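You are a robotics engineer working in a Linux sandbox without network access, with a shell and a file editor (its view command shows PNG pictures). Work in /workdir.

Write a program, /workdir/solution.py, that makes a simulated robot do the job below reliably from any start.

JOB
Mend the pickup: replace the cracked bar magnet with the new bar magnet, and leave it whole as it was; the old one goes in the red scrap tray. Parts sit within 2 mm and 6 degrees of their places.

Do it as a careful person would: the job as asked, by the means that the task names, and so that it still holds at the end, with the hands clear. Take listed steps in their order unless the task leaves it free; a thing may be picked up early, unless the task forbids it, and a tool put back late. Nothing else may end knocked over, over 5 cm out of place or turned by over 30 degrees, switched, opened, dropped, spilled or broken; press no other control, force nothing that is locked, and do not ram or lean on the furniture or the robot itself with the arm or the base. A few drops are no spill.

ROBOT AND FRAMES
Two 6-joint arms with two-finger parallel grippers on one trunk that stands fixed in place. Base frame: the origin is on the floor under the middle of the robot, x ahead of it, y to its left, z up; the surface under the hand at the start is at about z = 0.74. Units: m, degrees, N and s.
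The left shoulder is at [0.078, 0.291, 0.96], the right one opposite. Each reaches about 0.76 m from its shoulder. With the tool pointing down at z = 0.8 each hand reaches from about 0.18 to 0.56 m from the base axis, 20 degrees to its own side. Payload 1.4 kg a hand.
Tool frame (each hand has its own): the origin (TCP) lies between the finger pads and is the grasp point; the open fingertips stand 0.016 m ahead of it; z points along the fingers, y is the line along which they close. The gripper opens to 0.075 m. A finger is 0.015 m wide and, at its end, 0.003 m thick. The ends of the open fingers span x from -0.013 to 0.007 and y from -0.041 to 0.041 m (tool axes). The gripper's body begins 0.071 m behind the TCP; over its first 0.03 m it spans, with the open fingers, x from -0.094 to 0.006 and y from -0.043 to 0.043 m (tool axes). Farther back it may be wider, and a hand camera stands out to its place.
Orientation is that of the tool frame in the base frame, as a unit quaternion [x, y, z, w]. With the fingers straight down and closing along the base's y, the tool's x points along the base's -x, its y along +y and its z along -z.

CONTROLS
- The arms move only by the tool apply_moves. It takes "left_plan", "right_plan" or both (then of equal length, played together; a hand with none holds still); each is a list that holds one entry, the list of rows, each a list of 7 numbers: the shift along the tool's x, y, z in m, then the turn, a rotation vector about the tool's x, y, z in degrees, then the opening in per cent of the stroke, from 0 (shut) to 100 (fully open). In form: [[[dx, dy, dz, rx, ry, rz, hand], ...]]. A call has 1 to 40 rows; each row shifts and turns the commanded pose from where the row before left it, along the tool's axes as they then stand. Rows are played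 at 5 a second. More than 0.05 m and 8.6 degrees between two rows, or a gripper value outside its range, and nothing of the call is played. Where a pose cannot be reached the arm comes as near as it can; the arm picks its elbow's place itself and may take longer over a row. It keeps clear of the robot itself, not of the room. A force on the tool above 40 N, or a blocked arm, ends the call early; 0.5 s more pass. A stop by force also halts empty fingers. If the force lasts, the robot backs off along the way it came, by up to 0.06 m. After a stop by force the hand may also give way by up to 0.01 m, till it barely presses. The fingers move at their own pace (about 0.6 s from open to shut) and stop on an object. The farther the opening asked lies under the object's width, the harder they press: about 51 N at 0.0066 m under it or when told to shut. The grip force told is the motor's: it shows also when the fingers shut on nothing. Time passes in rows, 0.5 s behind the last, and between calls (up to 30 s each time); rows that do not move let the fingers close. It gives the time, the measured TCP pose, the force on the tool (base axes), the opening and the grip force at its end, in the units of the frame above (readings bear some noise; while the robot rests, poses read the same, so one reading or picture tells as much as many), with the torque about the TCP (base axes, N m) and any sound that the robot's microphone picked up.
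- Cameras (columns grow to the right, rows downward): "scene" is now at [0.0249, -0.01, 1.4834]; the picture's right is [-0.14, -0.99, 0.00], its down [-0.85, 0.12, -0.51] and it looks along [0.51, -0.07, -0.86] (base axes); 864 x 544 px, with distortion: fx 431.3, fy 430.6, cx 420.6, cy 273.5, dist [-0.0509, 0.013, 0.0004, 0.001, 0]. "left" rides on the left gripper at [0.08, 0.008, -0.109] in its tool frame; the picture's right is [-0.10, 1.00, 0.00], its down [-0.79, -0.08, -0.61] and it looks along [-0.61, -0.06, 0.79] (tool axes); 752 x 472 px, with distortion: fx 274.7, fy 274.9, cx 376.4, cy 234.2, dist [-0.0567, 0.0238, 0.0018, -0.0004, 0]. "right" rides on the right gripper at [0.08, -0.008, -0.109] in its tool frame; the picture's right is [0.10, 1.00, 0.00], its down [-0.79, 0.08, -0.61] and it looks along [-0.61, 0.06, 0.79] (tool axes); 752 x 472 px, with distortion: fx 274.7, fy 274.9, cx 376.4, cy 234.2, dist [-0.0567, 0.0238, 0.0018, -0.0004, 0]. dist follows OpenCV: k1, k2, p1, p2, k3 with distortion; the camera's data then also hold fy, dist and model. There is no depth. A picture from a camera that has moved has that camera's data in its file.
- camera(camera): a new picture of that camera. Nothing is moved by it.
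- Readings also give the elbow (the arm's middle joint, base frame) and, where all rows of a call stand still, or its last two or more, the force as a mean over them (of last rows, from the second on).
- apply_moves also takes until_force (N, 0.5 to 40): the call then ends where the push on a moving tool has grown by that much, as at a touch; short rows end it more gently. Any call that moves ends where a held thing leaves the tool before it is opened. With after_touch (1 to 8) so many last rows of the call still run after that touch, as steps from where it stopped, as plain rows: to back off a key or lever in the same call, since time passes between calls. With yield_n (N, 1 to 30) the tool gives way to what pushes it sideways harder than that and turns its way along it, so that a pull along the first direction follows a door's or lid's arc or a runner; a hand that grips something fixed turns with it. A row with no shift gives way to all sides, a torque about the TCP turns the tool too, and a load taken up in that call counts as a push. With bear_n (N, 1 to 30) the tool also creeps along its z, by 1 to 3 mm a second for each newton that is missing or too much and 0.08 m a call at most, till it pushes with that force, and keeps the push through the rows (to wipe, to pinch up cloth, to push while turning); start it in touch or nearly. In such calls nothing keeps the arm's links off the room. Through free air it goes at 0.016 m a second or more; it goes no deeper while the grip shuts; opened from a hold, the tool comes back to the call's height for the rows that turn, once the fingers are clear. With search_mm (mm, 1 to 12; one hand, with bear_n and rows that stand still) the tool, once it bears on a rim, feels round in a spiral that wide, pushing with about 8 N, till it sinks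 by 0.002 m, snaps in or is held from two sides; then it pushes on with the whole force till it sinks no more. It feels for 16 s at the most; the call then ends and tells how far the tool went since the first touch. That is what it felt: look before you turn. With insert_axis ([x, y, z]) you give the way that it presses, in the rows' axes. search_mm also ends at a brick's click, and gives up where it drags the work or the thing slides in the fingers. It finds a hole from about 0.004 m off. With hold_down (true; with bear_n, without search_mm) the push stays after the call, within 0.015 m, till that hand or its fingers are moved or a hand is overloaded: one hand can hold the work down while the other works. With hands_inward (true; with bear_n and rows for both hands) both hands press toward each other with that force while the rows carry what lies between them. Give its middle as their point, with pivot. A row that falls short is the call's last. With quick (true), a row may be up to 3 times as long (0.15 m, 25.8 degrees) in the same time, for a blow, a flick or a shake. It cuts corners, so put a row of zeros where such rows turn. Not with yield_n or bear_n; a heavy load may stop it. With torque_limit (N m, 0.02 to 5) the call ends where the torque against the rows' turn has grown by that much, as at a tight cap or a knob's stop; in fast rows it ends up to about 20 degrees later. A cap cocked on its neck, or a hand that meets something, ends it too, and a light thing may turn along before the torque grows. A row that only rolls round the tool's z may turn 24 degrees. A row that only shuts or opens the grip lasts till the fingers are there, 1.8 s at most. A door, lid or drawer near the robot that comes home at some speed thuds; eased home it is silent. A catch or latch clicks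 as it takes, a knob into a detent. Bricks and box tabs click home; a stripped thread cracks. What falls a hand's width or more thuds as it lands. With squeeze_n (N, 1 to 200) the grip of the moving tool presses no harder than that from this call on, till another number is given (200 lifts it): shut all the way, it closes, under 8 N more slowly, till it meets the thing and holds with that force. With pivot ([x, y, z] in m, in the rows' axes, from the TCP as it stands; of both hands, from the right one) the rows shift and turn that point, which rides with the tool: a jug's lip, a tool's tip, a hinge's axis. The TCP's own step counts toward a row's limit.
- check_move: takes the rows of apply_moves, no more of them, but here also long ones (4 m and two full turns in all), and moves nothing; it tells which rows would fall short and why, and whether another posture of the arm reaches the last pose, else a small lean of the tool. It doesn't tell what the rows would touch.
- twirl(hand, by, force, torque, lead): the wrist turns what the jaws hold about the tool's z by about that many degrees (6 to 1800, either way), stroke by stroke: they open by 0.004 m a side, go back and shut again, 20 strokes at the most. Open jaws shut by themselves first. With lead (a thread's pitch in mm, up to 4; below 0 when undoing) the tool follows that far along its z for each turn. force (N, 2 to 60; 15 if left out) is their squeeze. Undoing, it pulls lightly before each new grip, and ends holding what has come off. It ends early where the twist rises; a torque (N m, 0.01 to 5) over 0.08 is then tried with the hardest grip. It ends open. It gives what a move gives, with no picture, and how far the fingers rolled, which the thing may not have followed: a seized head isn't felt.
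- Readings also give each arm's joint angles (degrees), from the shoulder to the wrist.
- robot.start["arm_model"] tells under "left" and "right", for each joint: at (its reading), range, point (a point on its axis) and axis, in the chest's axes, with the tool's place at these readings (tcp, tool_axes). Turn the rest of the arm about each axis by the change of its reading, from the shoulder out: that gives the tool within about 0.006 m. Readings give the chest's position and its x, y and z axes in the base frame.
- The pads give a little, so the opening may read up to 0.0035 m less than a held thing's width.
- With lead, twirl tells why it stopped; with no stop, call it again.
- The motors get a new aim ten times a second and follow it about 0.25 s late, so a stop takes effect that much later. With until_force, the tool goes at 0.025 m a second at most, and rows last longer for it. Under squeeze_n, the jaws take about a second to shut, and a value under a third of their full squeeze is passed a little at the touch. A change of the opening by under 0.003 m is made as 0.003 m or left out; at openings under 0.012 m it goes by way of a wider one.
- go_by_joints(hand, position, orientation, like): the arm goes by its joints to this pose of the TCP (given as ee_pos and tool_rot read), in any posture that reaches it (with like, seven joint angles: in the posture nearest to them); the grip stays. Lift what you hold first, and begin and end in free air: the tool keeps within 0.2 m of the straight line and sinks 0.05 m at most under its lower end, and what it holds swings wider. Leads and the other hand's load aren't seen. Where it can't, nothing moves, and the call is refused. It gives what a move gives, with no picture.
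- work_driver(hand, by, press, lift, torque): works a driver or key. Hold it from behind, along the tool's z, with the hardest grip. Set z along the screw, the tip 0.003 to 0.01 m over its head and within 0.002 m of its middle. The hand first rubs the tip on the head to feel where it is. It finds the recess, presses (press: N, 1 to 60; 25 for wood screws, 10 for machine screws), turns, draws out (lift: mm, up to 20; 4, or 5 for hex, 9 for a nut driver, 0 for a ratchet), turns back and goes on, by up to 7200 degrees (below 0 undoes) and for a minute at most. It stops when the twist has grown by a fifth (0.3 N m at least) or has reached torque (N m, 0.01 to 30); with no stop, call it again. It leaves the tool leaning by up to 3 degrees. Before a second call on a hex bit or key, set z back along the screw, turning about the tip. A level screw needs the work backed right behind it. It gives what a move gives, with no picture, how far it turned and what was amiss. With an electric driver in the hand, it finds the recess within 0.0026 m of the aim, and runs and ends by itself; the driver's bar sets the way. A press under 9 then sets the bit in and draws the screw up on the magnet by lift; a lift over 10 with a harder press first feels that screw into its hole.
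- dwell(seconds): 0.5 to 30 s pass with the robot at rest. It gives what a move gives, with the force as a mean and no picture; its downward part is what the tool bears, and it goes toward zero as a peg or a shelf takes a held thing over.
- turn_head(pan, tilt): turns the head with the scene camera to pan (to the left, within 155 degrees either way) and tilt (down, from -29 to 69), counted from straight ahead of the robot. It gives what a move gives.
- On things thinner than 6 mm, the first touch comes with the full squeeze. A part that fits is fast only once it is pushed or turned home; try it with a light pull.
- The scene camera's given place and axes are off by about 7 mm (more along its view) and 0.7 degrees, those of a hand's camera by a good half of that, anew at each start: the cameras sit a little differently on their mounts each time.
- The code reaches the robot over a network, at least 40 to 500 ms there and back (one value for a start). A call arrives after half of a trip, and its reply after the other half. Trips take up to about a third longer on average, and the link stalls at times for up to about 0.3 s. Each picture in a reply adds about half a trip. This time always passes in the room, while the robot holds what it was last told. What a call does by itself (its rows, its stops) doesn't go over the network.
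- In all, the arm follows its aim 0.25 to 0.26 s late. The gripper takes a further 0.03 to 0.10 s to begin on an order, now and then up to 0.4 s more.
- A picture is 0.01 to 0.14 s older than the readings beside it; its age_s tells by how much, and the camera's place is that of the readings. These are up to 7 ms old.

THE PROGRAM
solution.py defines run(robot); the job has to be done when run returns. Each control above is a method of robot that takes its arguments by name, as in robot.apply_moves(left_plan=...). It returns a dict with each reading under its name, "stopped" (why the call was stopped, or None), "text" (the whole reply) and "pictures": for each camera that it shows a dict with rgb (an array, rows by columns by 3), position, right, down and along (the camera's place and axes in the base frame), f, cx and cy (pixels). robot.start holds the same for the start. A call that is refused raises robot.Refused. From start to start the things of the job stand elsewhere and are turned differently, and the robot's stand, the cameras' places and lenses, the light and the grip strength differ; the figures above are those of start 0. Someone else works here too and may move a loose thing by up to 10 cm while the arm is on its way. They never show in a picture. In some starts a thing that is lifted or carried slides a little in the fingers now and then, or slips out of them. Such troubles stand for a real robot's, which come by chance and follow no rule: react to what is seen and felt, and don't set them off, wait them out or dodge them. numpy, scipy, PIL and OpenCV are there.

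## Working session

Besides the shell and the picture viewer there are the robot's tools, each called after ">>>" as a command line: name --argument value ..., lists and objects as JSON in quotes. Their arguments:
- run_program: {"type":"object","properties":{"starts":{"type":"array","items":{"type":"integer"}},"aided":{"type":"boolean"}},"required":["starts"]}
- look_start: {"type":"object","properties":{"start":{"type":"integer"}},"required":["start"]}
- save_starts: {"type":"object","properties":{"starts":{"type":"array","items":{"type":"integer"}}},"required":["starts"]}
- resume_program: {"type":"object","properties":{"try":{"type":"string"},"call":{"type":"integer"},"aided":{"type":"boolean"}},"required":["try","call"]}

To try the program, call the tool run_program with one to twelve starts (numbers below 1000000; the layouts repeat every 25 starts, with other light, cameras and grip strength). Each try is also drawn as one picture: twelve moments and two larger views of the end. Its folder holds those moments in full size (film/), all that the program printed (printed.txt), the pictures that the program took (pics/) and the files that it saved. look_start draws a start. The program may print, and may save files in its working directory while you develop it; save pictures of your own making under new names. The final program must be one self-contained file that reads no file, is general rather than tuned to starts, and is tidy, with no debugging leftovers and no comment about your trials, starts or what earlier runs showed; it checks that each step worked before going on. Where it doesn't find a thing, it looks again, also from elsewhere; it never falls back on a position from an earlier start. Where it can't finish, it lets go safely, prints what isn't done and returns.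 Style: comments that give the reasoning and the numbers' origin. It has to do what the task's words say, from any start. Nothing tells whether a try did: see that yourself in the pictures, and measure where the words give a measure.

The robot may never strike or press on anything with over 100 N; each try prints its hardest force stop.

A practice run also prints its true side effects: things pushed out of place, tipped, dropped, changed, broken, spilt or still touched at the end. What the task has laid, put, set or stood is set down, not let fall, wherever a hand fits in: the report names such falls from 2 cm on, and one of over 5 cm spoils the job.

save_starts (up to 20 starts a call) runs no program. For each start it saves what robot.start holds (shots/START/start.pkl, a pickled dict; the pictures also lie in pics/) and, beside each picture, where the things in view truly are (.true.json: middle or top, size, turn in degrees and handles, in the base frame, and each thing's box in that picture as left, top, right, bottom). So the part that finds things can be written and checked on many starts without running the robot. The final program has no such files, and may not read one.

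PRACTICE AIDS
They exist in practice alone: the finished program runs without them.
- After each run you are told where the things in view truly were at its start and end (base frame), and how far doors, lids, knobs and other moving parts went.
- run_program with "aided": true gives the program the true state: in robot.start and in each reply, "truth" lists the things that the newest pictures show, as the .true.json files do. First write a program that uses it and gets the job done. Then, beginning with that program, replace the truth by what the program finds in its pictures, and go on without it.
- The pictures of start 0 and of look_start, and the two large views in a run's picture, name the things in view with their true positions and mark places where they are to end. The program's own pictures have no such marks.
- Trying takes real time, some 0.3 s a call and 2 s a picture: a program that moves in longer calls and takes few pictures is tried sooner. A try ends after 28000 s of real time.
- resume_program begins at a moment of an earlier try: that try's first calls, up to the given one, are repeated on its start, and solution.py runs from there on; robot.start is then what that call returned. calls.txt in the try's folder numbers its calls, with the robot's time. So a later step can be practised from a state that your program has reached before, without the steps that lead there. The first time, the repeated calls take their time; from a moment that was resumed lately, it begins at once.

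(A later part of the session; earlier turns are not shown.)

```bash
cd /workdir && cat src/d_arm.py
```

```text
# ---------------------------------------------------------------- one arm

WRIST = np.array([-44, 0, -166]) * MM  # where the last two joints' axes meet, in the tool frame


def tool_pose(position, yaw, lean):
    """The tool pointing down, its camera toward the robot at yaw 0, leaning toward the camera by lean."""
    return frame(position, (0, 0, yaw)) @ frame(turn=(0, np.pi - lean, 0))


class Arm:
    """Moves one arm smoothly, making up for its joints' friction, and looks through its camera."""

    # Half of each joint's dead band and play (degrees): so far its aim must lead before the tool follows.
    BAND = np.array([0.33, 0.95, 0.3, 0.2, 0.36, 0.32])
    # The least turn of each joint that is worth carrying its aim across that band.
    LEAST = np.array([0.05, 0.15, 0.15, 0.15, 0.15, 0.15])
    ELBOW_UP = np.array([0.0, 20, 90, 60, 90, 0])  # the posture that the arm works in
    STRAIGHTEST = 28  # degrees of the elbow; with less, the hand sags by centimetres

    def __init__(self, robot, hand):
        self.robot, self.hand = robot, hand
        start = robot.start
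        model = start["arm_model"][hand]
        self.used = [k for k, axis in enumerate(model["axis"]) if norm(axis) > 0.5]  # of seven, one is a blank
        chest = np.array(start["chest axes"]).T
        self.model_angles, self.limits = (np.array(model[key])[self.used] for key in ("at", "range"))
        self.limits[2, 0] = self.STRAIGHTEST
        self.pivots = np.array(model["point"])[self.used] @ chest.T + start["chest position"]
        self.axes = np.array(model["axis"])[self.used] @ chest.T
        self.axes /= norm(self.axes, axis=1)[:, None]
        self.model_tool = frame(chest @ model["tcp"] + start["chest position"],
                                Rotation.from_matrix(chest @ np.array(model["tool_axes"]).T).as_rotvec())
        self.error = np.eye(4)  # shift, and turn about the TCP, from the read pose to the seen one
        self.read(start)
        self.aim = self.angles.copy()  # the joint angles of the commanded pose
        self.lag = np.zeros(6)  # by how much the aim leads the joints in free air
        self.slack = np.zeros(6)  # where each joint stands in its dead band, from -1 to 1
        self.grip = 100.0
        self.mount = inv(self.reading) @ Picture(start["pictures"][hand]).pose
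        self.mount_match = 0.0
        self.find_mount(start["pictures"][hand])

    def find_mount(self, data):
        """The camera sits some millimetres off its given place; the fingers in its picture tell where."""
        picture = Picture(data, self.mount)
        seen, match = picture.locate(fingers(self.opening), np.eye(4), spread(4, 4, 4, 0.4, 0.4, 0.4), 45)
        if match > self.mount_match:
            self.mount, self.mount_match = inv(seen) @ self.mount, match

    def forward(self, angles):
        """The tool's pose at these joint angles, and its Jacobian (per radian)."""
        moved, pivots, axes = np.eye(4), [], []
        for axis, pivot, angle in zip(self.axes, self.pivots, (angles - self.model_angles) * DEG):
            pivots.append(apply(moved, pivot))
            axes.append(moved[:3, :3] @ axis)
            turn = frame(turn=axis * angle)
            turn[:3, 3] = pivot - turn[:3, :3] @ pivot
            moved = moved @ turn
        pose = moved @ self.model_tool
        return pose, np.r_[np.cross(axes, pose[:3, 3] - pivots).T, np.transpose(axes)]

    def solve(self, reading, angles):
        """Joint angles near the given ones at which the tool reads so; None if out of reach."""
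        for _ in range(30):
            pose, jacobian = self.forward(angles)
            miss = np.r_[reading[:3, 3] - pose[:3, 3], twist(reading @ inv(pose))[3:]]
            if norm(miss) < 2e-5:
                return angles
            step = np.linalg.solve(jacobian.T @ jacobian + 1e-6 * np.eye(6), jacobian.T @ miss)
            angles = np.clip(angles + step / max(1, np.abs(step).max() / 0.4) / DEG, *self.limits.T)
        return None

    def reach(self, pose, angles=ELBOW_UP):
        """Joint angles near the given ones for this true pose; None if out of reach."""
        reading = self.corrected(pose, -1)
        if norm(apply(reading, WRIST) - self.pivots[0]) > 0.62:  # more than the arm's links add up to
            return None
        return self.solve(reading, angles)

    def reach_toward(self, pose, angles=ELBOW_UP):
        """The same, but where the arm would be too stretched, for a pose up to 5 cm nearer to the shoulder."""
        inward = (self.pivots[0] - pose[:3, 3]) * (1, 1, 0)
        for distance in np.arange(0, 0.05, 0.002):
            found = self.reach(frame(distance * inward / norm(inward)) @ pose, angles)
            if found is not None and found[2] > self.STRAIGHTEST + 4:
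                return found
        return None

    def motor(self, angles):
        """The pose of the wrist's motor in the tool frame; it stays behind as the tool rolls."""
        return frame((WRIST[0], 0, 0), (0, 0, -angles[5] * DEG * (self.axes[5] @ self.model_tool[:3, 2])))

    def corrected(self, pose, sign=1):
        """A read pose as it truly is, or with sign -1 a true pose as it will read."""
        error = self.error if sign > 0 else frame(*-twist(self.error).reshape(2, 3))
        result = error @ pose
        result[:3, 3] = pose[:3, 3] + error[:3, 3]
        return result

    @property
    def pose(self):
        return self.corrected(self.reading)

    def learn_pose(self, pose, reading=None):
        """The tool was seen to be at this pose, at its present reading or at an earlier one."""
        reading = self.reading if reading is None else reading
        self.error = pose @ inv(reading)
        self.error[:3, 3] = pose[:3, 3] - reading[:3, 3]

    def read(self, reply):
        self.reply = reply
        self.opening, self.push = reply[self.hand + "_opening"], reply[self.hand + "_wrist_force"][2]
        self.reading = frame(reply[self.hand + "_ee_pos"],
                             Rotation.from_quat(reply[self.hand + "_tool_rot"]).as_rotvec())
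        rounded = np.array(reply[self.hand + "_joint angles"])[self.used]
        exact = self.solve(self.reading, rounded)
        self.angles = rounded if exact is None else exact

    def play(self, aims, **options):
        """Play one row for each of these aims."""
        poses = [self.forward(angles)[0] for angles in [self.aim, *aims]]
        rows = [[*(twist(inv(a) @ b) / (1, 1, 1, DEG, DEG, DEG)).tolist(), self.grip]
                for a, b in zip(poses, poses[1:])]
        self.read(self.robot.apply_moves(**{self.hand + "_plan": [rows]}, **options))
        self.aim = aims[-1].copy()
        if self.reply["stopped"] or "out of reach" in self.reply["text"]:
            self.aim = self.angles + self.lag  # the robot has given up the rest of the command
            raise Trouble(f"the {self.hand} arm stopped: {self.reply['stopped'] or 'out of reach'}")

    def follow(self, waypoints, contact=False):
        """Go along these joint angles, easing in and out, since an abrupt stop leaves the arm swinging.

        With contact, what the arm falls short by is put down to a touch and not to its own sag."""
        path = np.array([self.angles, *waypoints])
        poses = [self.forward(angles)[0] for angles in path]
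        steps = np.array([twist(inv(a) @ b) for a, b in zip(poses, poses[1:])])
        rows = np.max([norm(steps[:, :3], axis=1) / 0.018, norm(steps[:, 3:], axis=1) / (4 * DEG),
                       np.abs(np.diff(path, axis=0)).max(1) / 4], axis=0)
        marks = np.r_[0, np.cumsum(rows + 1e-6)]
        if marks[-1] > 45:  # too much for the 40 rows of one call
            self.follow(waypoints[:len(waypoints) // 2], contact)
            return self.follow(waypoints[len(waypoints) // 2:], contact)
        count = int(np.clip(marks[-1] + 5, 5, 38))
        eased = marks[-1] * (1 - np.cos(np.pi * np.arange(count + 1) / count)) / 2
        track = np.array([np.interp(eased, marks, column) for column in path.T]).T
        before, slack, aims = self.angles, self.slack, []
        for a, b in zip(track, track[1:]):
            slack = np.clip(slack + np.clip(2 * (b - a) / self.LEAST, -1, 1), -1, 1)
            aims.append(b + self.lag + (slack - self.slack) * self.BAND)
        self.play(aims + aims[-1:] * 2)
        if track[-1, 2] < 40:  # with the elbow nearly straight, the arm swings on for a second or two
            self.play(aims[-1:] * 8)
        lag = aims[-1] - track[-1] if contact else self.aim - self.angles
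        within = np.clip(self.slack + (lag - self.lag) / self.BAND, -1, 1)
        moved = self.angles - before
        self.slack = np.where((np.abs(track - before).max(0) > 1) | contact, slack,
                              np.where(np.abs(moved) > 0.12, np.sign(moved), within))
        self.lag = lag

    def line(self, start, goal, angles):
        """Joint angles along the way between two true poses, as straight as the reach allows; or None."""
        turn = twist(inv(start) @ goal)[3:]
        count = 1 + int(max(norm(goal[:3, 3] - start[:3, 3]) / 0.01, norm(turn) / (10 * DEG)))
        way = []
        for share in np.arange(1, count + 1) / count:
            pose = start @ frame(turn=turn * share)
            pose[:3, 3] += share * (goal[:3, 3] - start[:3, 3])
            angles = self.reach_toward(pose, angles)
            if angles is None:
                return None
            way.append(angles)
        return way

    def move(self, goal, contact=False):
        way = self.line(self.pose, goal, self.angles)
        if way is None:
            raise Trouble(f"the {self.hand} arm does not reach {goal[:3, 3].round(3)}")
        self.follow(way, contact)

    def nudged(self, goal, angles):
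        """Joint angles for the goal's place and heading, with the two stickiest joints left where they are."""
        goal, angles, wanted, free = self.corrected(goal, -1), angles.copy(), [0, 1, 2, 5], [0, 2, 3, 5]
        # With the hand nearly in line with the forearm, the other joints cannot do without them.
        if abs(np.linalg.det(self.forward(angles)[1][wanted][:, free])) < 0.005:
            wanted = free = list(range(6))
        for _ in range(4):
            pose, jacobian = self.forward(angles)
            miss = np.r_[goal[:3, 3] - pose[:3, 3], twist(goal @ inv(pose))[3:]]
            angles[free] += np.linalg.solve(jacobian[wanted][:, free], miss[wanted]) / DEG
        if angles[2] < self.STRAIGHTEST:
            raise Trouble(f"the {self.hand} arm would be too stretched")
        return angles

    def nudge(self, goal, contact=False):
        """A small step, which is the more exact for letting the tool tilt a little."""
        angles = self.nudged(goal, self.angles)
        self.follow([np.where(np.abs(angles - self.angles) < self.LEAST, self.angles, angles)], contact)

    def poise(self, goal, start):
        """Go to the start pose, but with the sticky joints set for the goal, so that nudges get there."""
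        angles = self.reach(goal)
        if angles is None:
            raise Trouble(f"the {self.hand} arm does not reach {goal[:3, 3].round(3)}")
        self.follow([self.nudged(start, angles)])

    def slanted(self, pose, height):
        """The pose so high up the best way down to it, which slants toward the shoulder.

        Elbow and wrist stray together by some millimetres, but along this line, so it decides only when
        the tool gets there and not where."""
        out = pose[:2, 3] - self.pivots[0, :2]
        return frame(height * np.r_[0.45 * out / norm(out), 1]) @ pose

    def sink(self, goal, entry, depth):
        """Go down, at most by depth past the goal, until something bears the hand; returns whether it does.

        The way slants until it is past the height entry over the goal."""
        free = self.push
        for aim in np.arange(entry - 5 * MM, -depth - 12 * MM, -4.5 * MM):
            before = self.pose[2, 3] - goal[2, 3]
            inside = before < entry - 1.5 * MM
            self.nudge(raised(goal, aim) if inside else self.slanted(raised(goal, entry), aim - entry), contact=True)
            height, pressed = self.pose[2, 3] - goal[2, 3], self.push - free
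            # In free air the force wavers by 2 N and the hand stays up to 4 mm behind its aim. A leaning wrist
            # folds rather than press much harder, so the two are added up. A stretched arm may stick for a whole
            # step, so short of the goal it takes more to be believed.
            held_back = pressed + (height - aim) / MM > (7 if height < 3 * MM else 12)
            if pressed > 5.5 or (before - height < 2 * MM and held_back):
                return True
            if height < -depth:
                break
        return False

    def bear(self, force, **options):
        """Let the robot push straight down with this force (N), for 4 s."""
        self.play([self.aim] * 20, bear_n=force, insert_axis=(-self.reading[2, :3]).tolist(), **options)
        self.aim = self.angles + self.lag  # once the push is taken off again, its own aim is back here

    def relax(self):
        """Stop pressing: aim at where the hand is."""
        self.follow([self.angles], contact=True)

    def set_opening(self, opening, **options):
        self.grip = float(np.clip(100 * opening / 0.075, 0, 100))
        self.play([self.aim], **options)

    def look(self):
        """A picture from the hand's camera, in which the fingers are known to be in the way."""
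        picture = Picture(self.robot.camera(camera=self.hand)["pictures"][self.hand], self.pose @ self.mount)
        picture.in_front = [(fingers(self.opening), self.pose, 0.8 * MM)]
        return picture
```

```bash
cd /workdir && sed -n 245,322p src/g_job.py
```

```text
        before = self.unsure.pop(name)
        bench.way[name], bench.place[name] = way, pose if way == ON_SIDE else aligned(pose, before)
        if bench.in_seat(name, pose):
            bench.seated.append(name)
        elif name == CRACKED and bench.over("tray", pose) and pose[2, 3] < TABLE + 0.015:
            del bench.place[name]

    # ------------------------------------------------------------ taking hold

    @staticmethod
    def steer(arm, look, goal, entry, aside):
        """Line the hand up, to within aside, for passing at the height entry over the pose that look() gives."""
        arm.poise(goal, arm.slanted(raised(goal, entry), 0.024))
        for step in range(14):
            goal = look()
            gate = raised(goal, entry)
            height = arm.pose[2, 3] - gate[2, 3]
            miss = norm((arm.slanted(gate, height) - arm.pose)[:2, 3])
            # A turn about the upright counts by what it does to a part's ends, 30 mm out.
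            miss = np.hypot(miss, 0.03 * twist(goal @ inv(arm.pose))[5])
            if MM < height < 0.012 and miss < aside * (1 + step / 12):  # the longer it takes, the less is asked
                return goal
            # Steps that all lead downward keep the joints on one side of their play.
            drop = 9 * MM if miss < 2 * aside else 4 * MM
            arm.nudge(arm.slanted(gate, 0.014 if height < 4 * MM else max(height - drop, min(height, 6 * MM))))
        raise Trouble(f"the {arm.hand} hand does not settle over its goal")

    def reach_for(self, name, grasp):
        """Bring the fingers to their place at a part; returns whether their tips stand on what it lies on."""
        arm, bench = grasp.arm, self.bench

        def look(doubt=NEAR):
            self.sight(arm, arm.look(), "pickup" if name in bench.seated else name, doubt)
            return bench.place[name] @ grasp.pose

        entry = grasp.shape.size[2] - grasp.tips - 2 * MM  # from there on, the part is between the fingertips
        planned = bench.place[name]
        arm.set_opening(grasp.opening)
        self.approach(arm, raised(planned @ grasp.pose, entry + 0.047))
        goal, seen = look(FAR), bench.place[name]
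        # If it seemed to have been moved there before, and the head saw that it had not, it is the hand that is off.
        known = [planned] + [where for _, where in self.in_vain[name]]
        moved = all(norm((seen - where)[:2, 3]) > 0.025 for where in known)
        if moved and bench.effort(name, grasp, seen) > bench.effort(name, grasp, planned) + 2:
            raise Trouble(f"the {name} has been moved to where it has to be taken in another way")
        goal = self.steer(arm, look, goal, entry, 1.8 * MM)
        if grasp.on_top or (grasp.tips < MM and not (name == "bobbin" and name in bench.seated)):
            return arm.sink(goal, entry, 0.012) and not bench.askew(name)
        blocked = arm.sink(goal, entry, -3 * MM)
        for _ in range(4):
            goal = look()
            if blocked or arm.pose[2, 3] - goal[2, 3] < 1.2 * MM:
                break
            arm.nudge(raised(goal, -MM))
        if arm.pose[2, 3] - goal[2, 3] > 6 * MM:
            raise Trouble(f"the fingers do not get down the sides of the {name}")
        return False

    def pick(self, name, grasp):
        """Take a part, check by the opening that it is held, and lift it clear."""
        arm, bench = grasp.arm, self.bench
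        grounded = self.reach_for(name, grasp)
        arm.set_opening(0, squeeze_n=SQUEEZE)
        arm.relax()
        if name in (NEW, CRACKED) and abs(arm.opening - grasp.width) > 4 * MM:
            # A magnet's outline is much the same when it lies on its side; its width tells.
            bench.way[name] = UPRIGHT if bench.way[name] == ON_SIDE else ON_SIDE
            grasp = Grasp(arm, bench.shape(name), grasp.quarters, grasp.lean, grasp.offset)
        if abs(arm.opening - grasp.width) > 4 * MM:
            arm.set_opening(grasp.opening)
            self.doubt(name)
            raise Trouble(f"the fingers missed the {name}")
        if name in bench.seated:
            self.sight(arm, arm.look(), "pickup", NEAR)
        # The pads have centred the part; along them it lies as it was last seen.
        offset = twist(grasp.pose @ inv(arm.pose) @ bench.place[name]) * grasp.free
        doubt = grasp.slide * (2, 2, 1, 1, 1, 1)
        if grounded:  # the fingertips tell its height; only the bobbin's pole screws tell it as well in a picture
```

```bash
cd /workdir && cat src/e_survey.py; cat dev/sub.py; cat mk.sh; cat dev/fake.py; cat sm.sh lg.sh
```

```text
# ---------------------------------------------------------------- things on the table, by their colours

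class Survey:
    """A picture, sorted by colour and searched for things that lie on the table."""

    CELL = 2 * MM
    ORIGIN = np.array([0.05, -0.6])  # the map covers all that the arms can reach
    SIZE = (450, 650)
    CELLS = np.indices(SIZE).reshape(2, -1).T * CELL + ORIGIN

    def __init__(self, picture, whole_table=False):
        self.picture = picture
        red, green, blue = cv2.split(cv2.GaussianBlur(picture.rgb, (0, 0), 0.7) + 4)
        warmth, yellow, light = np.log(2 * red / (green + blue)), np.log(green / blue), red + green + blue
        # The teal table top fills most of the space before the robot; other colours are taken against it.
        grid = np.mgrid[:picture.size[0]:6, :picture.size[1]:6].reshape(2, -1).T
        ahead = tuple(grid[(np.abs(picture.on_level(grid, TABLE) - (0.48, 0.05)) < (0.18, 0.35)).all(1)].T[::-1])
        warmth = warmth - np.percentile(warmth[ahead], 20)
        yellow = yellow - np.median(yellow[ahead][warmth[ahead] < 0.1])
        self.light = light = light / np.median(light[ahead][warmth[ahead] < 0.1])
        # In warmth, grey then lies at 0.3 to 0.45, cream at 0.5 to 0.6, the board's wood at 0.8 and red at 1.1.
        self.bare = (warmth < 0.15) & (light > 0.3) & (light < 1.7)
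        self.other = ~self.bare
        if whole_table:  # then the room round it is left out
            self.other &= self.filled(cv2.convexHull(cv2.findNonZero(self.largest(self.bare).astype(np.uint8))))
        self.solid = self.other & (warmth > 0.24)  # unlike the table in deep shade
        self.red = self.other & (warmth > 0.65) & (yellow < 0.23)
        self.dull = self.other & ~self.red
        self.copper = self.dull & (warmth > 0.95)
        plain = self.other & (warmth < 0.69)
        self.cream = plain & ((yellow > 0.17) | (red > 254))  # overexposed, it turns white
        self.grey = plain & (~self.cream | (light < 0.6) & (yellow < 0.25))  # rust is as yellow, but darker
        self.tint = warmth + yellow  # under 0.36 for the new magnet, over 0.48 for the rusty one
        self.unclaimed = np.ones(light.shape, bool)
        for shape, pose, margin in picture.in_front:
            self.claim(shape, pose, 1 + int(margin * picture.focal[0] / norm((pose - picture.pose)[:3, 3])))

    @staticmethod
    def largest(mask):
        mask = cv2.morphologyEx(mask.astype(np.uint8), cv2.MORPH_OPEN, np.ones((5, 5)))
        _, labels, stats, _ = cv2.connectedComponentsWithStats(mask, connectivity=4)
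        return labels == 1 + stats[1:, cv2.CC_STAT_AREA].argmax()

    def pixels(self, pose, points):
        """The rows and columns at which these points show."""
        return tuple(np.clip(self.picture.project(pose, points).round(), 0, self.picture.size - 1).astype(int).T[::-1])

    def filled(self, outline, grow=0):
        inside = cv2.fillConvexPoly(np.zeros(self.light.shape, np.uint8), outline, 1)
        return cv2.dilate(inside, np.ones((2 * grow + 1,) * 2)) > 0

    def silhouette(self, corners, pose, grow=0):
        pixels = np.clip(self.picture.project(pose, corners).round(), -1e4, 1e4)
        return self.filled(cv2.convexHull(pixels.astype(np.int32)), grow)

    def colour(self, name):
        if name == "bobbin":
            return self.grey & (self.light < 0.85) | self.copper
        return self.cream if name == "cover" else self.grey & (self.light < 1.15)

    def claim(self, shape, pose, grow=1):
        for low, high, _ in shape.pieces:
            self.unclaimed &= ~self.silhouette(np.r_[low, high], pose, grow)

    def along(self, values, pose, shape):
        """The values along the middle line of a part's top."""
        return values[self.pixels(pose, np.linspace((-0.022, 0, shape.size[2]), (0.022, 0, shape.size[2]), 60))]

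    def poles_show(self, cover):
        """Whether pole screws fill the cover's holes; they are half as bright as its top, empty holes a tenth."""
        holes, top = (self.light[self.pixels(cover, np.array([(x, y, 22) for x, _ in POLES]) * MM)] for y in (0, 7))
        return np.median(holes / top) > 0.2

    def from_above(self, mask, height=0.0):
        """A mask of the picture as a map (rows along x, columns along y) at a height over the table."""
        pixels = self.picture.project(np.eye(4), np.c_[self.CELLS, np.full(len(self.CELLS), TABLE + height)])
        return cv2.remap(mask.astype(np.float32), pixels.reshape(*self.SIZE, 2).astype(np.float32), None,
                         cv2.INTER_LINEAR)

    def patches(self, mask, half_x, half_y, height, count, near=None):
        """The poses at which an oblong of this size is best filled by the mask, with the table round it."""
        filled = self.from_above(mask & self.unclaimed, height)
        empty = self.from_above(self.bare + 0.6 * (self.other & ~mask), height)
        reach = int((np.hypot(half_x, half_y) + 0.02) / self.CELL)
        x, y = np.mgrid[-reach:reach + 1, -reach:reach + 1] * self.CELL
        best, yaws = np.zeros(self.SIZE), np.zeros(self.SIZE)
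        for yaw in np.arange(-180, 0, 6) * DEG:
            out = np.maximum(np.abs(x * np.cos(yaw) + y * np.sin(yaw)) - half_x,
                             np.abs(y * np.cos(yaw) - x * np.sin(yaw)) - half_y)
            inside, around = out < 0, (out > 0.004) & (out < 0.014)
            score = (cv2.filter2D(filled, -1, inside / inside.sum())
                     * (0.2 + 0.8 * cv2.filter2D(empty, -1, around / around.sum())))
            yaws[score > best] = yaw
            best = np.maximum(best, score)
        if near is not None:
            best *= (norm(self.CELLS - near, axis=1) < 0.12).reshape(self.SIZE)
        found = []
        while len(found) < count and best.max() > 0.25:
            cell = np.unravel_index(best.argmax(), self.SIZE)
            found.append((flat(*(self.ORIGIN + np.multiply(cell, self.CELL)), yaws[cell]), best.max()))
            cv2.circle(best, (int(cell[1]), int(cell[0])), int(half_x / self.CELL), 0, -1)
        return found

    def find(self, shape, mask, least=0.55):
        """The pose of an upright thing of this shape and colour, or None; its pixels then count as taken."""
        half_x, half_y, height = shape.size
        doubt = spread(8, 6, 0.5, 0.2, 0.2, 4)
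        if shape is LEAFLET:  # only the strip along its front foot lies near the table
            half_y, height, doubt = 0.02, 0, spread(12, 12, 5, 0.4, 0.4, 2)
        best, best_merit = None, 0
        for pose, fill in self.patches(mask, half_x, half_y, min(height, 0.03) / 2, 3):
            if pose[:2, 1] @ pose[:2, 3] < 0:  # y is to point away from the robot
                pose = turned(pose, 2)
            pose, match = self.picture.locate(shape, pose, doubt, 30)
            shown = self.picture.shows(pose, shape.points).mean()  # a scrap of an outline fits almost anywhere
            if match > least and shown > 0.4 and match * fill > best_merit:
                best, best_merit = levelled(pose), match * fill
        if best is not None:
            self.claim(shape, best)
        return best

    def overlap(self, shape, pose, mask):
        """The shares of the shape's silhouette, and of a band round it, that the mask covers."""
        inside, near, far = (self.silhouette(shape.corners, pose, grow) & self.unclaimed for grow in (0, 2, 7))
        return [mask[area].sum() / (1 + area.sum()) for area in (inside, far & ~near)]

    def fallen(self, name, mask, near, settled):
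        """Guesses at a part that has fallen: which way up it lies, its pose, and how well that fits.

        An outline hardly tells a part's tilt and distance, so these are taken from how it would come to rest."""
        starts = [(UPRIGHT, 0), (ON_SIDE, 0), (ON_SIDE, 2), (UPSIDE_DOWN, 0)][:len(PARTS[name]) + 1]
        for spot, _ in self.patches(mask, *PARTS[name][UPRIGHT].size[:2], 0.015, 3, near):
            for way, quarters in starts:
                shape, level = PARTS[name][way], turned(spot, quarters)
                for doubt in spread(9, 9, 1.5, 1, 1, 7), spread(3.6, 3.6, 0.6, 0.4, 0.4, 3):
                    level, match = self.picture.locate(shape.close, level, doubt, 20)
                fits = [(levelled(level), match)]
                for pose in turned(spot, quarters), level:
                    for doubt in spread(9, 9, 5, 8, 8, 10), spread(4, 4, 2, 4, 4, 4), spread(2, 2, 1, 2, 2, 2):
                        pose, match = self.picture.locate(shape.close, settled(shape, pose), doubt, 20)
                    fits.append((pose, match))
                for pose, match in fits:
                    inside, around = self.overlap(shape, pose, mask)
                    yield way, pose, pose is fits[0][0], match * inside * (1 - around / 2)


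def sub(f,a,b):
    f='/workdir/'+f;s=open(f).read();assert s.count(a)==1,(f,a,s.count(a));open(f,'w').write(s.replace(a,b))
A,B,C,D,E,F,G=['src/'+n for n in 'a_geom.py b_shapes.py c_pic.py d_arm.py e_survey.py f_bench.py g_job.py'.split()]
cd /workdir; cat src/*.py dev/hook.py > solution.py
if [ -n "$1" ]; then python3 -c "
import pickle,base64;S=pickle.load(open('runs/$1/states.pkl','rb'))
if $2 not in S:print(sorted(S))
print('_RESUME=%r;_CALL=$2;_GO_ON=${3:-0}'%base64.b64encode(S[$2]),file=open('solution.py','a'))"; fi
[ -n "$4" ] && cat $4 >> solution.py
python3 -c "import ast;ast.parse(open('solution.py').read())"

# ---- dev: drop the held part on the way (open the fingers), as a stand-in for a slip
_FK=dict(n=0,at=None,d=None,rng=None,J=None,seen=set())
_pick0=Job.pick
def _pick1(J,name,grasp):
    _FK['at']=None;_pick0(J,name,grasp)
    if _FK['rng'] is None:_FK['rng']=np.random.default_rng(int(abs(J.robot.start['left_ee_pos'][0]*1e4+J.robot.start['pictures']['scene']['f']*1e3))+_SEED)
    key=(name,J.bench.over('pickup',J.bench.place[name]))
    if key not in _FK['seen'] and _FK['rng'].random()<_PROB(*key):
        _FK.update(at=grasp.arm.reading[:2,3].copy(),d=_FK['rng'].uniform(*_DIST),J=J)
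    _FK['seen'].add(key)
Job.pick=_pick1
_play0=Arm.play
def _play1(A,aims,**kw):
    if _FK['at'] is not None and _FK['J'].held and not kw:
        far=[k for k,q in enumerate(aims) if norm(A.forward(q)[0][:2,3]-_FK['at'])>_FK['d']]
        if far:
            k=far[0];aims=aims[:k+2];_FK['at']=None;name,g,_=_FK['J'].held
            poses=[A.forward(q)[0] for q in [A.aim,*aims]]
            rows=[[*(twist(inv(a)@b)/(1,1,1,DEG,DEG,DEG)).tolist(),A.grip if i<k-1 else (g.width+.008)/.075*100] for i,(a,b) in enumerate(zip(poses,poses[1:]))]
            A.read(A.robot.apply_moves(**{A.hand+'_plan':[rows+[[0]*6+[rows[-1][6]]]*2+[[0]*7]*3]}));A.aim=aims[-1].copy()
            _say('FAKE SLIP',name,'%.0f'%(1000*_FK['d']));_FK['n']+=1
            raise Trouble('the held thing left the tool (fake)')
    _play0(A,aims,**kw)
Arm.play=_play1
_SEED=0;_PROB=lambda name,seated:1.0*seated;_DIST=(.02,.08)
# sm.sh run-number : one block per start
for d in $(ls -d runs/$1_* | sort -t t -k3 -n); do echo "== $d"; grep -a 'PICK\|LANDED\|heard\|TROUBLE\|Error' $d/log.txt | python3 -c "
import sys,re
o=''
for l in sys.stdin:
    w=l.split()
    if 'PICK' in l:o+=' |%s %s %s'%(w[0],w[3][:3],'r' if ' right ' in l else '')
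    elif 'LANDED' in l:o+=' [%s,%s,%s]'%tuple(w[3:6])
    elif 'heard' in l:o+=' '+w[-1].upper()
    else:o+=' !'+w[0]
print(o)"; done
# lg.sh [run-glob] [from-line] : compact log
r=${1:-$(ls -d runs/* | tail -1 | cut -d/ -f2)}
grep -v 'move \|nudge \|travel \|grip ' runs/$r/log.txt | grep -v '  see ' | sed 's/\.0 / /g;s/  */ /g' | tail -n +${2:-1} | cut -c1-230
```

```bash
cd /workdir && sh lg.sh 076_start110 | sed -n 28,75p | cut -c1-260; cat dev/hook.py | head -90
```

```text
131 281 TROUBLE the held thing left the tool (fake)
139 305 ODD 
139 305 SURVEY body 0 0 0; pickup 532 145 -89; leaflet 626 321 -90; tray 548 -142 -89; rest 467 -23 -89; new magnet 444 70 -168; cracked magnet 485 30 3; bobbin 592 191 -88; cover 439 262 -90; sill 530 146 -90
139 305 INSPECT cracked magnet 485.2 30.4 740 0 0 2.7
142 320 in seat cracked magnet -0.15
142 320 MADE OUT cracked magnet merit 0.77 way 0 481.7 23.9 740 -0 -0 -177.7 TRUE 493 12 z 3 yaw 2 tilt 0.0
142 320 INSPECT bobbin 592.4 190.7 740 0 0 -88.1
146 340 in seat bobbin 0.19
146 340 MADE OUT bobbin merit 0.72 way 2 592.7 185.2 740 0 0 -89.3 TRUE 601 170 z 6 yaw -91 tilt 0.0
146 340 TRANSFER cracked magnet -> tray
146 340 PICK cracked magnet right lean 30 ends False off 0 way 0 at 481.7 23.9 740 0 0 2.3
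156 378 steer 0 0 h22 y-0.3 | -2.5 -0.2 h12 y-0.1 | -0.1 0.4 h5 y-0 m0.82 tilt -0.9 0.9 elbow 81
163 388 LAY 548.4 -141.9 744 0 0 0.6
177 414 TRANSFER new magnet -> pickup
177 414 PICK new magnet left lean 30 ends False off 0 way 0 at 444.3 69.5 740 -0 -0 -167.7
187 439 steer -1 0.1 h24 y0.2 | 1.5 0.2 h17 y-0.2 | -0.1 -0.8 h8 y0 m0.83 tilt 0.8 0.3 elbow 91
194 450 INSERT
205 469 steer -2.9 0.5 h24 y-0.1 | 1 0.7 h20 y-0.1 | 0.6 0.5 h13 y-0.1 | 0.3 0.1 h6 y0.3 m0.68 tilt 0 -0.2 elbow 50
208 474 LANDED 0 -1.1 3.8 -0.3 0 0.2 TRUE 546 129 z 37 yaw 90 tilt 3.0
210 476 SLID -1.3 0.1 0 -0.2 4.2 -0.2 0.88 TRUE 542 130 z 46 yaw 90 tilt 3.0
221 488 steer -2.4 -3.9 h20 y-0.3 | -2.6 -1.4 h20 y0.2 | 0.1 0.7 h14 y-0 | 0.7 0.9 h8 y-0.2 | 0.6 -0 h3 y0.2 m0.69 tilt -1.1 -0.2 elbow 48
225 494 LANDED -0.1 -0.4 -0.4 -0.3 1.1 -0.1 TRUE 546 130 z 33 yaw 90 tilt 0.0
229 499 in seat new magnet 0.77
229 499 TRANSFER bobbin -> upright
229 499 DRAG bobbin left lean 30 by -0.8 65 0 0 0 0.0
244 523 steer 5.4 3.7 h25 y0.1 | 0.7 -2.4 h21 y-0.1 | -22.5 -8.6 h15 y0.8 | 7.9 -2.3 h8 y-0.2 | 9.5 5.9 h5 y0.6 | -2.3 -0.6 h2 y0.6 m0.59 tilt 1 -3.1 elbow 52
249 535 INSPECT bobbin 603.4 255.6 740 0 0 -89.0
253 541 in seat bobbin 0.24
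253 541 MADE OUT bobbin merit 0.67 way 2 597.6 183 740 0 0 -88.5 TRUE 601 170 z 6 yaw -91 tilt 0.0
253 541 TRANSFER bobbin -> upright
253 541 DRAG bobbin left lean 30 by -37.4 87.3 0 0 0 0.0
256 555 TROUBLE the left arm does not reach [0.597 0.183 0.768]
256 555 steer m0.79 tilt -1.7 -2.6 elbow 41
263 579 ODD 
263 579 SURVEY body 0 0 0; pickup 532 145 -89; leaflet 640 322 -87; tray 549 -142 -89; rest 467 -23 -89; new magnet 616 194 91; bobbin 592 191 -88; cover 439 262 -90; sill 530 146 -90; cracked magnet 580 170 -89
263 579 INSPECT new magnet 615.6 194.2 740 0 0 90.9
266 594 in seat new magnet 0.31
266 594 MADE OUT new magnet merit 0.00 way 0 0 0 0 0 0 0 TRUE 546 130 z 33 yaw 90 tilt 0.0
269 601 in seat new magnet 0.64
269 601 MADE OUT new magnet merit 0.64 way 0 532 145 769.5 0 0 -89.3 TRUE 546 130 z 33 yaw 90 tilt 0.0
269 601 INSPECT bobbin 592 191 740 0 0 -88.0
272 610 in seat bobbin 0.29
272 610 MADE OUT bobbin merit 0.42 way 0 587.6 185.6 740 0 0 -89.8 TRUE 601 170 z 6 yaw -91 tilt 0.0
275 618 in seat bobbin 0.64
275 618 MADE OUT bobbin merit 0.48 way 0 587.4 186 740 0 0 -89.7 TRUE 601 170 z 6 yaw -91 tilt 0.0
275 618 TRANSFER cracked magnet -> tray
275 618 TROUBLE neither hand can get at the cracked magnet
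282 646 ODD 


# ======== development hook
import pickle as _pk, traceback as _tb, time as _time
_F=open('log.txt','w');_FITS=[];_TR={};_S=dict(n=0,t=0,pic=None)
def _v(x): return ' '.join('%5.1f'%v for v in x)
def _md(M): return _v(twist(M)/spread(1,1,1,1,1,1))
def _say(*a): print('%3d %5.0f'%(_S['n'],_S['t']),*a,file=_F,flush=True)
def _nm(sh):
    for n,s in [*THINGS.items(),*((n.split()[-1]+('','/side','/down')[k],p) for n,v in PARTS.items() for k,p in enumerate(v)),('heldcover',HELD_COVER),('heldbob',BOBBIN.close),('tray',TRAY_OUTLINE),('board',BARE_BOARD)]:
        if s is sh: return n
    return 'P%d'%{15:0,16:1,17:2,24:3}.get(len(sh.pieces),9) if abs(sh.size[0]-.07)<1e-4 else 'fingers'
class _Robot:
    def __init__(s,r): s.r=r;s.start=r.start;s.Refused=r.Refused
    def __getattr__(s,k):
        f=getattr(s.r,k)
        def g(**kw):
            try:o=f(**kw)
            except s.Refused as e:_S['n']+=1;_say('TROUBLE REFUSED',k,str(e)[:200]);print(_S['n'],'REFUSED');raise
            _S['n']+=1;_S['t']=o.get('t',_S['t'])
            if k=='camera' and kw['camera']!='scene' and 'last' in _S:
                h=kw['camera'];L=_S['last'];d=1000*(np.subtract(o['pictures'][h]['position'],L[h+'_ee_pos'])-Rotation.from_quat(L[h+'_tool_rot']).apply((.08,.008 if h=='left' else -.008,-.109)))
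                if norm(d)>3.5:_say('      DRIFT',_v(d),'angles',_v(L[h+'_joint angles']))
            if 'left_ee_pos' in o:_S['last']=o
            if k=='camera':_S['pic']='%03d_%s'%(_S['n'],kw['camera'])
            if k=='camera' and o.get('truth'):
                T=o['truth'];T=T['things'] if isinstance(T,dict) else T
                _S['truth']={t['name']:t for t in T if 'centre' in t};_TR[_S['n']]=_S['truth']
            for l in o['text'].split('\n'):
                if l.startswith('heard') or 'leant' in l or 'reach' in l or 'short' in l:_say('   ',l)
            if o.get('stopped'):_say('    STOP',o['stopped'],o['left_ee_pos'],o['right_ee_pos'])
            return o
        return g
def _true(name):
    t=_S.get('truth',{}).get({NEW:'new bar magnet',CRACKED:'cracked bar magnet','bobbin':'wound bobbin','cover':'pickup cover'}[name])
    if not t:return ''
    return 'TRUE %.1f %.1f z %.1f yaw %.1f tilt %.1f'%(*np.multiply(t['centre'],1000)-(0,0,740),t['yaw'],t['tilt'])
_loc=Picture.locate
def _locate(s,shape,expected,doubt,*a):
    r=_loc(s,shape,expected,doubt,*a)
    if s.size[0]<800 and _S.get('quiet')!=1:
        _say('      see %-7s %.2f'%(_nm(shape),r[1]),_md(inv(expected)@r[0]))
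    _FITS.append((_S['pic'],_nm(shape),expected,r[0],r[1],s.pose,[(x.pieces,p,m) for x,p,m in s.in_front],shape.pieces if _nm(shape)=='fingers' else None))
    return r
Picture.locate=_locate
def _wrap(cls,k,show):
    f=getattr(cls,k)
    def g(s,*a,**kw):
        t=show(s,*a,**kw)
        if t:_say(t)
        return f(s,*a,**kw)
    setattr(cls,k,g)
def _after(cls,k,show):
    f=getattr(cls,k)
    def g(s,*a,**kw):
        r=f(s,*a,**kw);_say(show(s,r,*a,**kw));return r
    setattr(cls,k,g)
def _mv(k):
    f=getattr(Arm,k)
    def g(s,goal,*a,**kw):
        p=s.pose;n=_S.get('mv',0);f(s,goal,*a,**kw);q=s.pose
        if _S.get('mv',0)!=n:return
        _S['mv']=n+1
        _say('    %-5s'%k,_v(1000*(goal-p)[:3,3]),'|',_v(twist(goal@inv(p))[3:]/DEG),' left',_v(1000*(goal-q)[:3,3]),'|',_v(twist(goal@inv(q))[3:]/DEG),' F',_v(s.reply[s.hand+'_wrist_force']))
    setattr(Arm,k,g)
_mv('move');_mv('nudge')
_sh=Job.see_held
def _see_held(J,arm,*a):
    h=J.held[2];q=_S.get('quiet');_S['quiet']=1
    try:r=_sh(J,arm,*a)
    finally:_S['quiet']=q
    if np.abs(twist(inv(h)@J.held[2])/spread(.6,.6,.6,1.5,1.5,1.5)).max()>1:_say('      SLID',_md(inv(h)@J.held[2]),'%.2f'%_FITS[-1][4],_true(J.held[0]))
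    return r
Job.see_held=_see_held
_wrap(Job,'pick',lambda s,n,g:f'PICK {n} {g.arm.hand} lean {g.lean/DEG:.0f} ends {g.by_ends} off {g.offset/MM:.0f} way {s.bench.way[n]} at {_md(s.bench.place[n])}')
_wrap(Job,'lay_down',lambda s,g:f'LAY {_md(g)}')
_wrap(Job,'insert',lambda s,g:'INSERT')
_wrap(Job,'travel',lambda s,a,g:f'  travel {a.hand} err {_md(a.error)}')
_sg=Job.sight
def _sight(J,arm,p,n,d):
    import sys
    _sg(J,arm,p,n,d)
    f=sys._getframe(1)
    if f.f_code.co_name=='lower_into' and J.held:_say(f'  LANDED {_md(inv(f.f_locals["seat"])@arm.pose@J.held[2])} {_true(J.held[0])}')
Job.sight=_sight
def _quiet(cls,k):
    f=getattr(cls,k)
    def g(*a):
        q=_S.get('quiet');_S['quiet']=1
        try:return f(*a)
```

```bash
cd /workdir && sh lg.sh 076_start119 | grep -v steer | sed -n 14,120p | cut -c1-200; cat /tmp/k1.py
```

```text
 63 128 SURVEY body 0 0 0; pickup 497 21 -90; leaflet 569 118 -88; tray 467 -242 177; rest 428 -150 -90; new magnet 371 -31 -43; cracked magnet 497 21 -90; bobbin 508 120 -90; cover 410 157 -90; sill 
 63 128 INSPECT bobbin 508.3 119.8 740 0 0 -89.7
 66 142 in seat bobbin 0.18
 66 142 MADE OUT bobbin merit 0.34 way 2 541 54.2 748.6 -30.7 29 -86.7 TRUE 537 68 z 14 yaw -88 tilt 90.0
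 69 148 in seat bobbin 0.15
 69 148 MADE OUT bobbin merit 0.40 way 2 539.7 55.1 749.1 -33.8 31.9 -86.2 TRUE 537 68 z 14 yaw -88 tilt 90.0
 72 158 in seat bobbin 0.16
 72 158 MADE OUT bobbin merit 0.44 way 1 538.6 50.7 740 0 0 -89.4 TRUE 537 68 z 14 yaw -88 tilt 90.0
 75 165 in seat bobbin 0.18
 75 165 MADE OUT bobbin merit 0.46 way 1 538.3 52.2 740 0 0 -89.3 TRUE 537 68 z 14 yaw -88 tilt 90.0
 75 165 TRANSFER cracked magnet -> tray
 75 165 PICK cracked magnet right lean 25 ends False off 0 way 0 at 496.8 20.9 769.5 0 0 -89.7
 98 215 LAY 466.9 -242.5 744 0 0 131.6
112 247 TRANSFER new magnet -> pickup
112 247 PICK new magnet left lean 15 ends False off 0 way 0 at 371.5 -30.8 740 0 0 -42.5
129 285 INSERT
148 315 LANDED -0.6 -0.2 -0.1 -0.4 0.1 0 TRUE 495 30 z 33 yaw -90 tilt 0.0
152 321 in seat new magnet 0.57
152 321 TRANSFER bobbin -> upright
152 321 PICK bobbin right lean 35 ends False off 22 way 1 at 538.3 52.2 740 0 0 -89.3
157 349 TROUBLE the right arm does not reach [0.546 0.028 0.773]
164 373 ODD bobbin TRUE 537 68 z 14 yaw -88 tilt 90.0
164 373 SURVEY body 0 0 0; pickup 497 21 -90; leaflet 567 119 -88; tray 463 -242 177; rest 424 -149 -90; new magnet 497 21 -90; bobbin 545 56 -89; cover 406 157 -90; sill 489 23 -90
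164 373 INSPECT bobbin 545.5 56.3 740 0 0 -88.8
167 388 in seat bobbin 0.21
167 388 MADE OUT bobbin merit 0.00 way 0 0 0 0 0 0 0 TRUE 537 68 z 14 yaw -88 tilt 90.0
170 396 in seat bobbin 0.20
170 396 MADE OUT bobbin merit 0.00 way 0 0 0 0 0 0 0 TRUE 537 68 z 14 yaw -88 tilt 90.0
175 413 in seat bobbin 0.24
175 413 MADE OUT bobbin merit 0.38 way 1 537.1 49.6 740 0 0 91.2 TRUE 537 68 z 14 yaw -88 tilt 90.0
180 425 in seat bobbin 0.25
180 425 MADE OUT bobbin merit 0.45 way 1 538 54.8 740 0 0 91.3 TRUE 537 68 z 14 yaw -88 tilt 90.0
180 425 TRANSFER bobbin -> pickup
180 425 DRAG bobbin left lean 25 by -36.8 87.6 0 0 0 0.0
183 443 TROUBLE the bobbin has been moved to where it has to be taken in another way
188 456 ODD bobbin TRUE 537 68 z 14 yaw -88 tilt 90.0
188 456 SURVEY body 0 0 0; pickup 497 21 -90; leaflet 569 118 -88; tray 466 -243 177; rest 428 -150 -90; new magnet 497 21 -90; bobbin 515 19 -90; cover 410 157 -90; sill 489 23 -90
188 456 INSPECT bobbin 514.7 19.1 740 0 0 -89.6
191 471 in seat bobbin 0.21
191 471 MADE OUT bobbin merit 0.00 way 0 0 0 0 0 0 0 TRUE 537 68 z 14 yaw -88 tilt 90.0
194 479 in seat bobbin 0.23
194 479 MADE OUT bobbin merit 0.33 way 2 527.6 32 759.9 -37.4 34.3 -88.2 TRUE 537 68 z 14 yaw -88 tilt 90.0
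197 492 in seat bobbin 0.25
197 492 MADE OUT bobbin merit 0.00 way 0 0 0 0 0 0 0 TRUE 537 68 z 14 yaw -88 tilt 90.0
200 500 in seat bobbin 0.23
200 500 MADE OUT bobbin merit 0.30 way 1 538.3 27 740 0 0 -89.4 TRUE 537 68 z 14 yaw -88 tilt 90.0
200 500 TRANSFER bobbin -> table
200 500 TROUBLE neither hand can get at the bobbin
203 513 ODD bobbin TRUE 537 68 z 14 yaw -88 tilt 90.0
203 513 SURVEY body 0 0 0; pickup 497 21 -90; leaflet 569 118 -88; tray 466 -243 177; rest 428 -150 -90; new magnet 497 21 -90; bobbin 528 32 -92; cover 410 157 -90; sill 489 23 -90
203 513 INSPECT bobbin 527.6 32 759.9 -37.4 34.3 -88.2
206 529 in seat bobbin 0.14
206 529 MADE OUT bobbin merit 0.00 way 0 0 0 0 0 0 0 TRUE 537 68 z 14 yaw -88 tilt 90.0
209 537 in seat bobbin 0.17
209 537 MADE OUT bobbin merit 0.00 way 0 0 0 0 0 0 0 TRUE 537 68 z 14 yaw -88 tilt 90.0
212 550 in seat bobbin 0.27
212 550 MADE OUT bobbin merit 0.44 way 1 537.5 43 740 0 0 90.8 TRUE 537 68 z 14 yaw -88 tilt 90.0
215 559 in seat bobbin 0.22
215 559 MADE OUT bobbin merit 0.43 way 1 537.6 47.2 740 0 0 -89.2 TRUE 537 68 z 14 yaw -88 tilt 90.0
215 559 TRANSFER bobbin -> upright
215 559 DRAG bobbin left lean 20 by -0.5 95 0 0 0 0.0
218 577 TROUBLE the left hand does not see the bobbin where it was
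221 586 ODD bobbin TRUE 537 68 z 14 yaw -88 tilt 90.0
221 586 SURVEY body 0 0 0; pickup 497 21 -90; leaflet 569 118 -88; tray 466 -243 177; rest 428 -150 -89; new magnet 497 21 -90; bobbin 537 43 91; cover 410 157 -90; sill 489 23 -90
221 586 INSPECT bobbin 537.5 43 740 0 0 90.8
224 602 in seat bobbin 0.38
224 602 MADE OUT bobbin merit 0.38 way 0 496.8 20.9 776 0 0 -89.7 TRUE 537 68 z 14 yaw -88 tilt 90.0
227 610 in seat bobbin 0.37
227 610 MADE OUT bobbin merit 0.37 way 0 496.8 20.9 776 0 0 -89.7 TRUE 537 68 z 14 yaw -88 tilt 90.0
230 623 in seat bobbin 0.30
230 623 MADE OUT bobbin merit 0.46 way 0 545.9 51.4 740 0 0 -89.3 TRUE 537 68 z 14 yaw -88 tilt 90.0
233 632 in seat bobbin 0.22
233 632 MADE OUT bobbin merit 0.42 way 1 537.7 48.8 740 0 0 -88.7 TRUE 537 68 z 14 yaw -88 tilt 90.0
233 632 TRANSFER bobbin -> pickup
233 632 DRAG bobbin left lean 20 by -36.8 87.6 0 0 0 0.0
264 689 STOP stopped in row 14 (left hand): the arm was blocked (hand on something outside); the commanded pose is now the measured one [0.5291, 0.0974, 0.7751] [0.2259, -0.3357, 1.0027]
264 689 TROUBLE the left arm stopped: stopped in row 14 (left hand): the arm was blocked (hand on something outside); the commanded pose is now the measured one
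269 700 ODD bobbin TRUE 545 73 z 15 yaw -89 tilt 120.0
269 700 SURVEY body 0 0 0; pickup 497 21 -90; leaflet 570 118 -88; tray 466 -243 177; rest 428 -150 -90; new magnet 497 21 -90; bobbin 484 107 89; cover 410 157 -90; sill 489 23 -90
269 700 INSPECT bobbin 483.9 106.9 740 0 0 88.9
272 714 in seat bobbin 0.23
272 714 MADE OUT bobbin merit 0.40 way 1 546.5 64.1 740.1 4.2 3.9 90.8 TRUE 545 73 z 15 yaw -89 tilt 120.0
275 723 in seat bobbin 0.30
275 723 MADE OUT bobbin merit 0.66 way 1 549.2 63.7 740 0 0 -89.3 TRUE 545 73 z 15 yaw -89 tilt 120.0
278 735 in seat bobbin 0.15
278 735 MADE OUT bobbin merit 0.30 way 2 549.4 58 740 0 0 -88.8 TRUE 545 73 z 15 yaw -89 tilt 120.0
281 742 in seat bobbin 0.16
281 742 MADE OUT bobbin merit 0.31 way 2 549.2 57.7 740 0 0 -88.8 TRUE 545 73 z 15 yaw -89 tilt 120.0
281 742 TRANSFER bobbin -> upright
281 742 DRAG bobbin left lean 20 by -36.8 87.6 0 0 0 0.0
310 798 INSPECT bobbin 532 142.9 740 0 0 -89.5
313 804 in seat bobbin 0.14
313 804 MADE OUT bobbin merit 0.64 way 2 527.4 110.7 740 0 0 -30 TRUE 526 119 z 6 yaw -30 tilt 180.0
313 804 TRANSFER bobbin -> upright
313 804 DRAG bobbin left lean 15 by -39.1 38.7 0 0 0 0.0
326 840 INSPECT bobbin 487.1 148.8 740 0 0 -30.2
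329 848 in seat bobbin 0.05
329 848 MADE OUT bobbin merit 0.99 way 2 497.2 136.9 740 0 0 -30 TRUE 496 145 z 6 yaw -30 tilt 180.0
329 848 TRANSFER bobbin -> upright
329 848 DRAG bobbin left lean 15 by -9.7 23 0 0 0 0.0
341 884 INSPECT bobbin 486.7 158.4 740 0 0 -29.7
344 892 in seat bobbin -0.14
344 892 MADE OUT bobbin merit 1.00 way 2 495.4 145.7 740 0 0 -29.6 TRUE 493 154 z 6 yaw -30 tilt 180.0
344 892 TRANSFER bobbin -> upright
344 892 DRAG bobbin left lean 15 by -36.8 87.6 0 0 0 0.0
356 929 INSPECT bobbin 456.7 231.6 740 0 0 -29.9
359 937 in seat bobbin -0.15
exec(open('/workdir/dev/u.py').read())
import zlib
def restore(run,call):
    S=pickle.load(open(f'/workdir/runs/{run}/states.pkl','rb'))
    D=pickle.loads(zlib.decompress(S[call]));arms=[]
    for d in D['arms']:
        A=Arm.__new__(Arm);A.__dict__.update(d);arms.append(A)
    b=Bench(arms);b.__dict__.update(D['bench']);b.room=b.room.astype(np.float32)
    return b,arms
for run,call,name in(('073_start222',283,'cover'),('073_start198',4,'cover')):
    b,arms=restore(run,call)
    seat=b.seat(name)
    for g in grasps(arms[0],COVER):
        if g.offset or g.by_ends:continue
        e=b.effort(name,g,seat)
        if e==np.inf:continue
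        a=arms[0].reach(seat@g.pose)
        st=arms[0].slanted(raised(seat@g.pose,.0186),.024)
        try:n=arms[0].nudged(st,a)[2]
        except Trouble:n=0
        try:n2=arms[0].nudged(raised(seat@g.pose,.0186),a)[2]
        except Trouble:n2=0
        print(run,g.quarters,round(g.lean/DEG),'%.1f'%e,a.round(),'start %.0f gate %.0f'%(n,n2))
```

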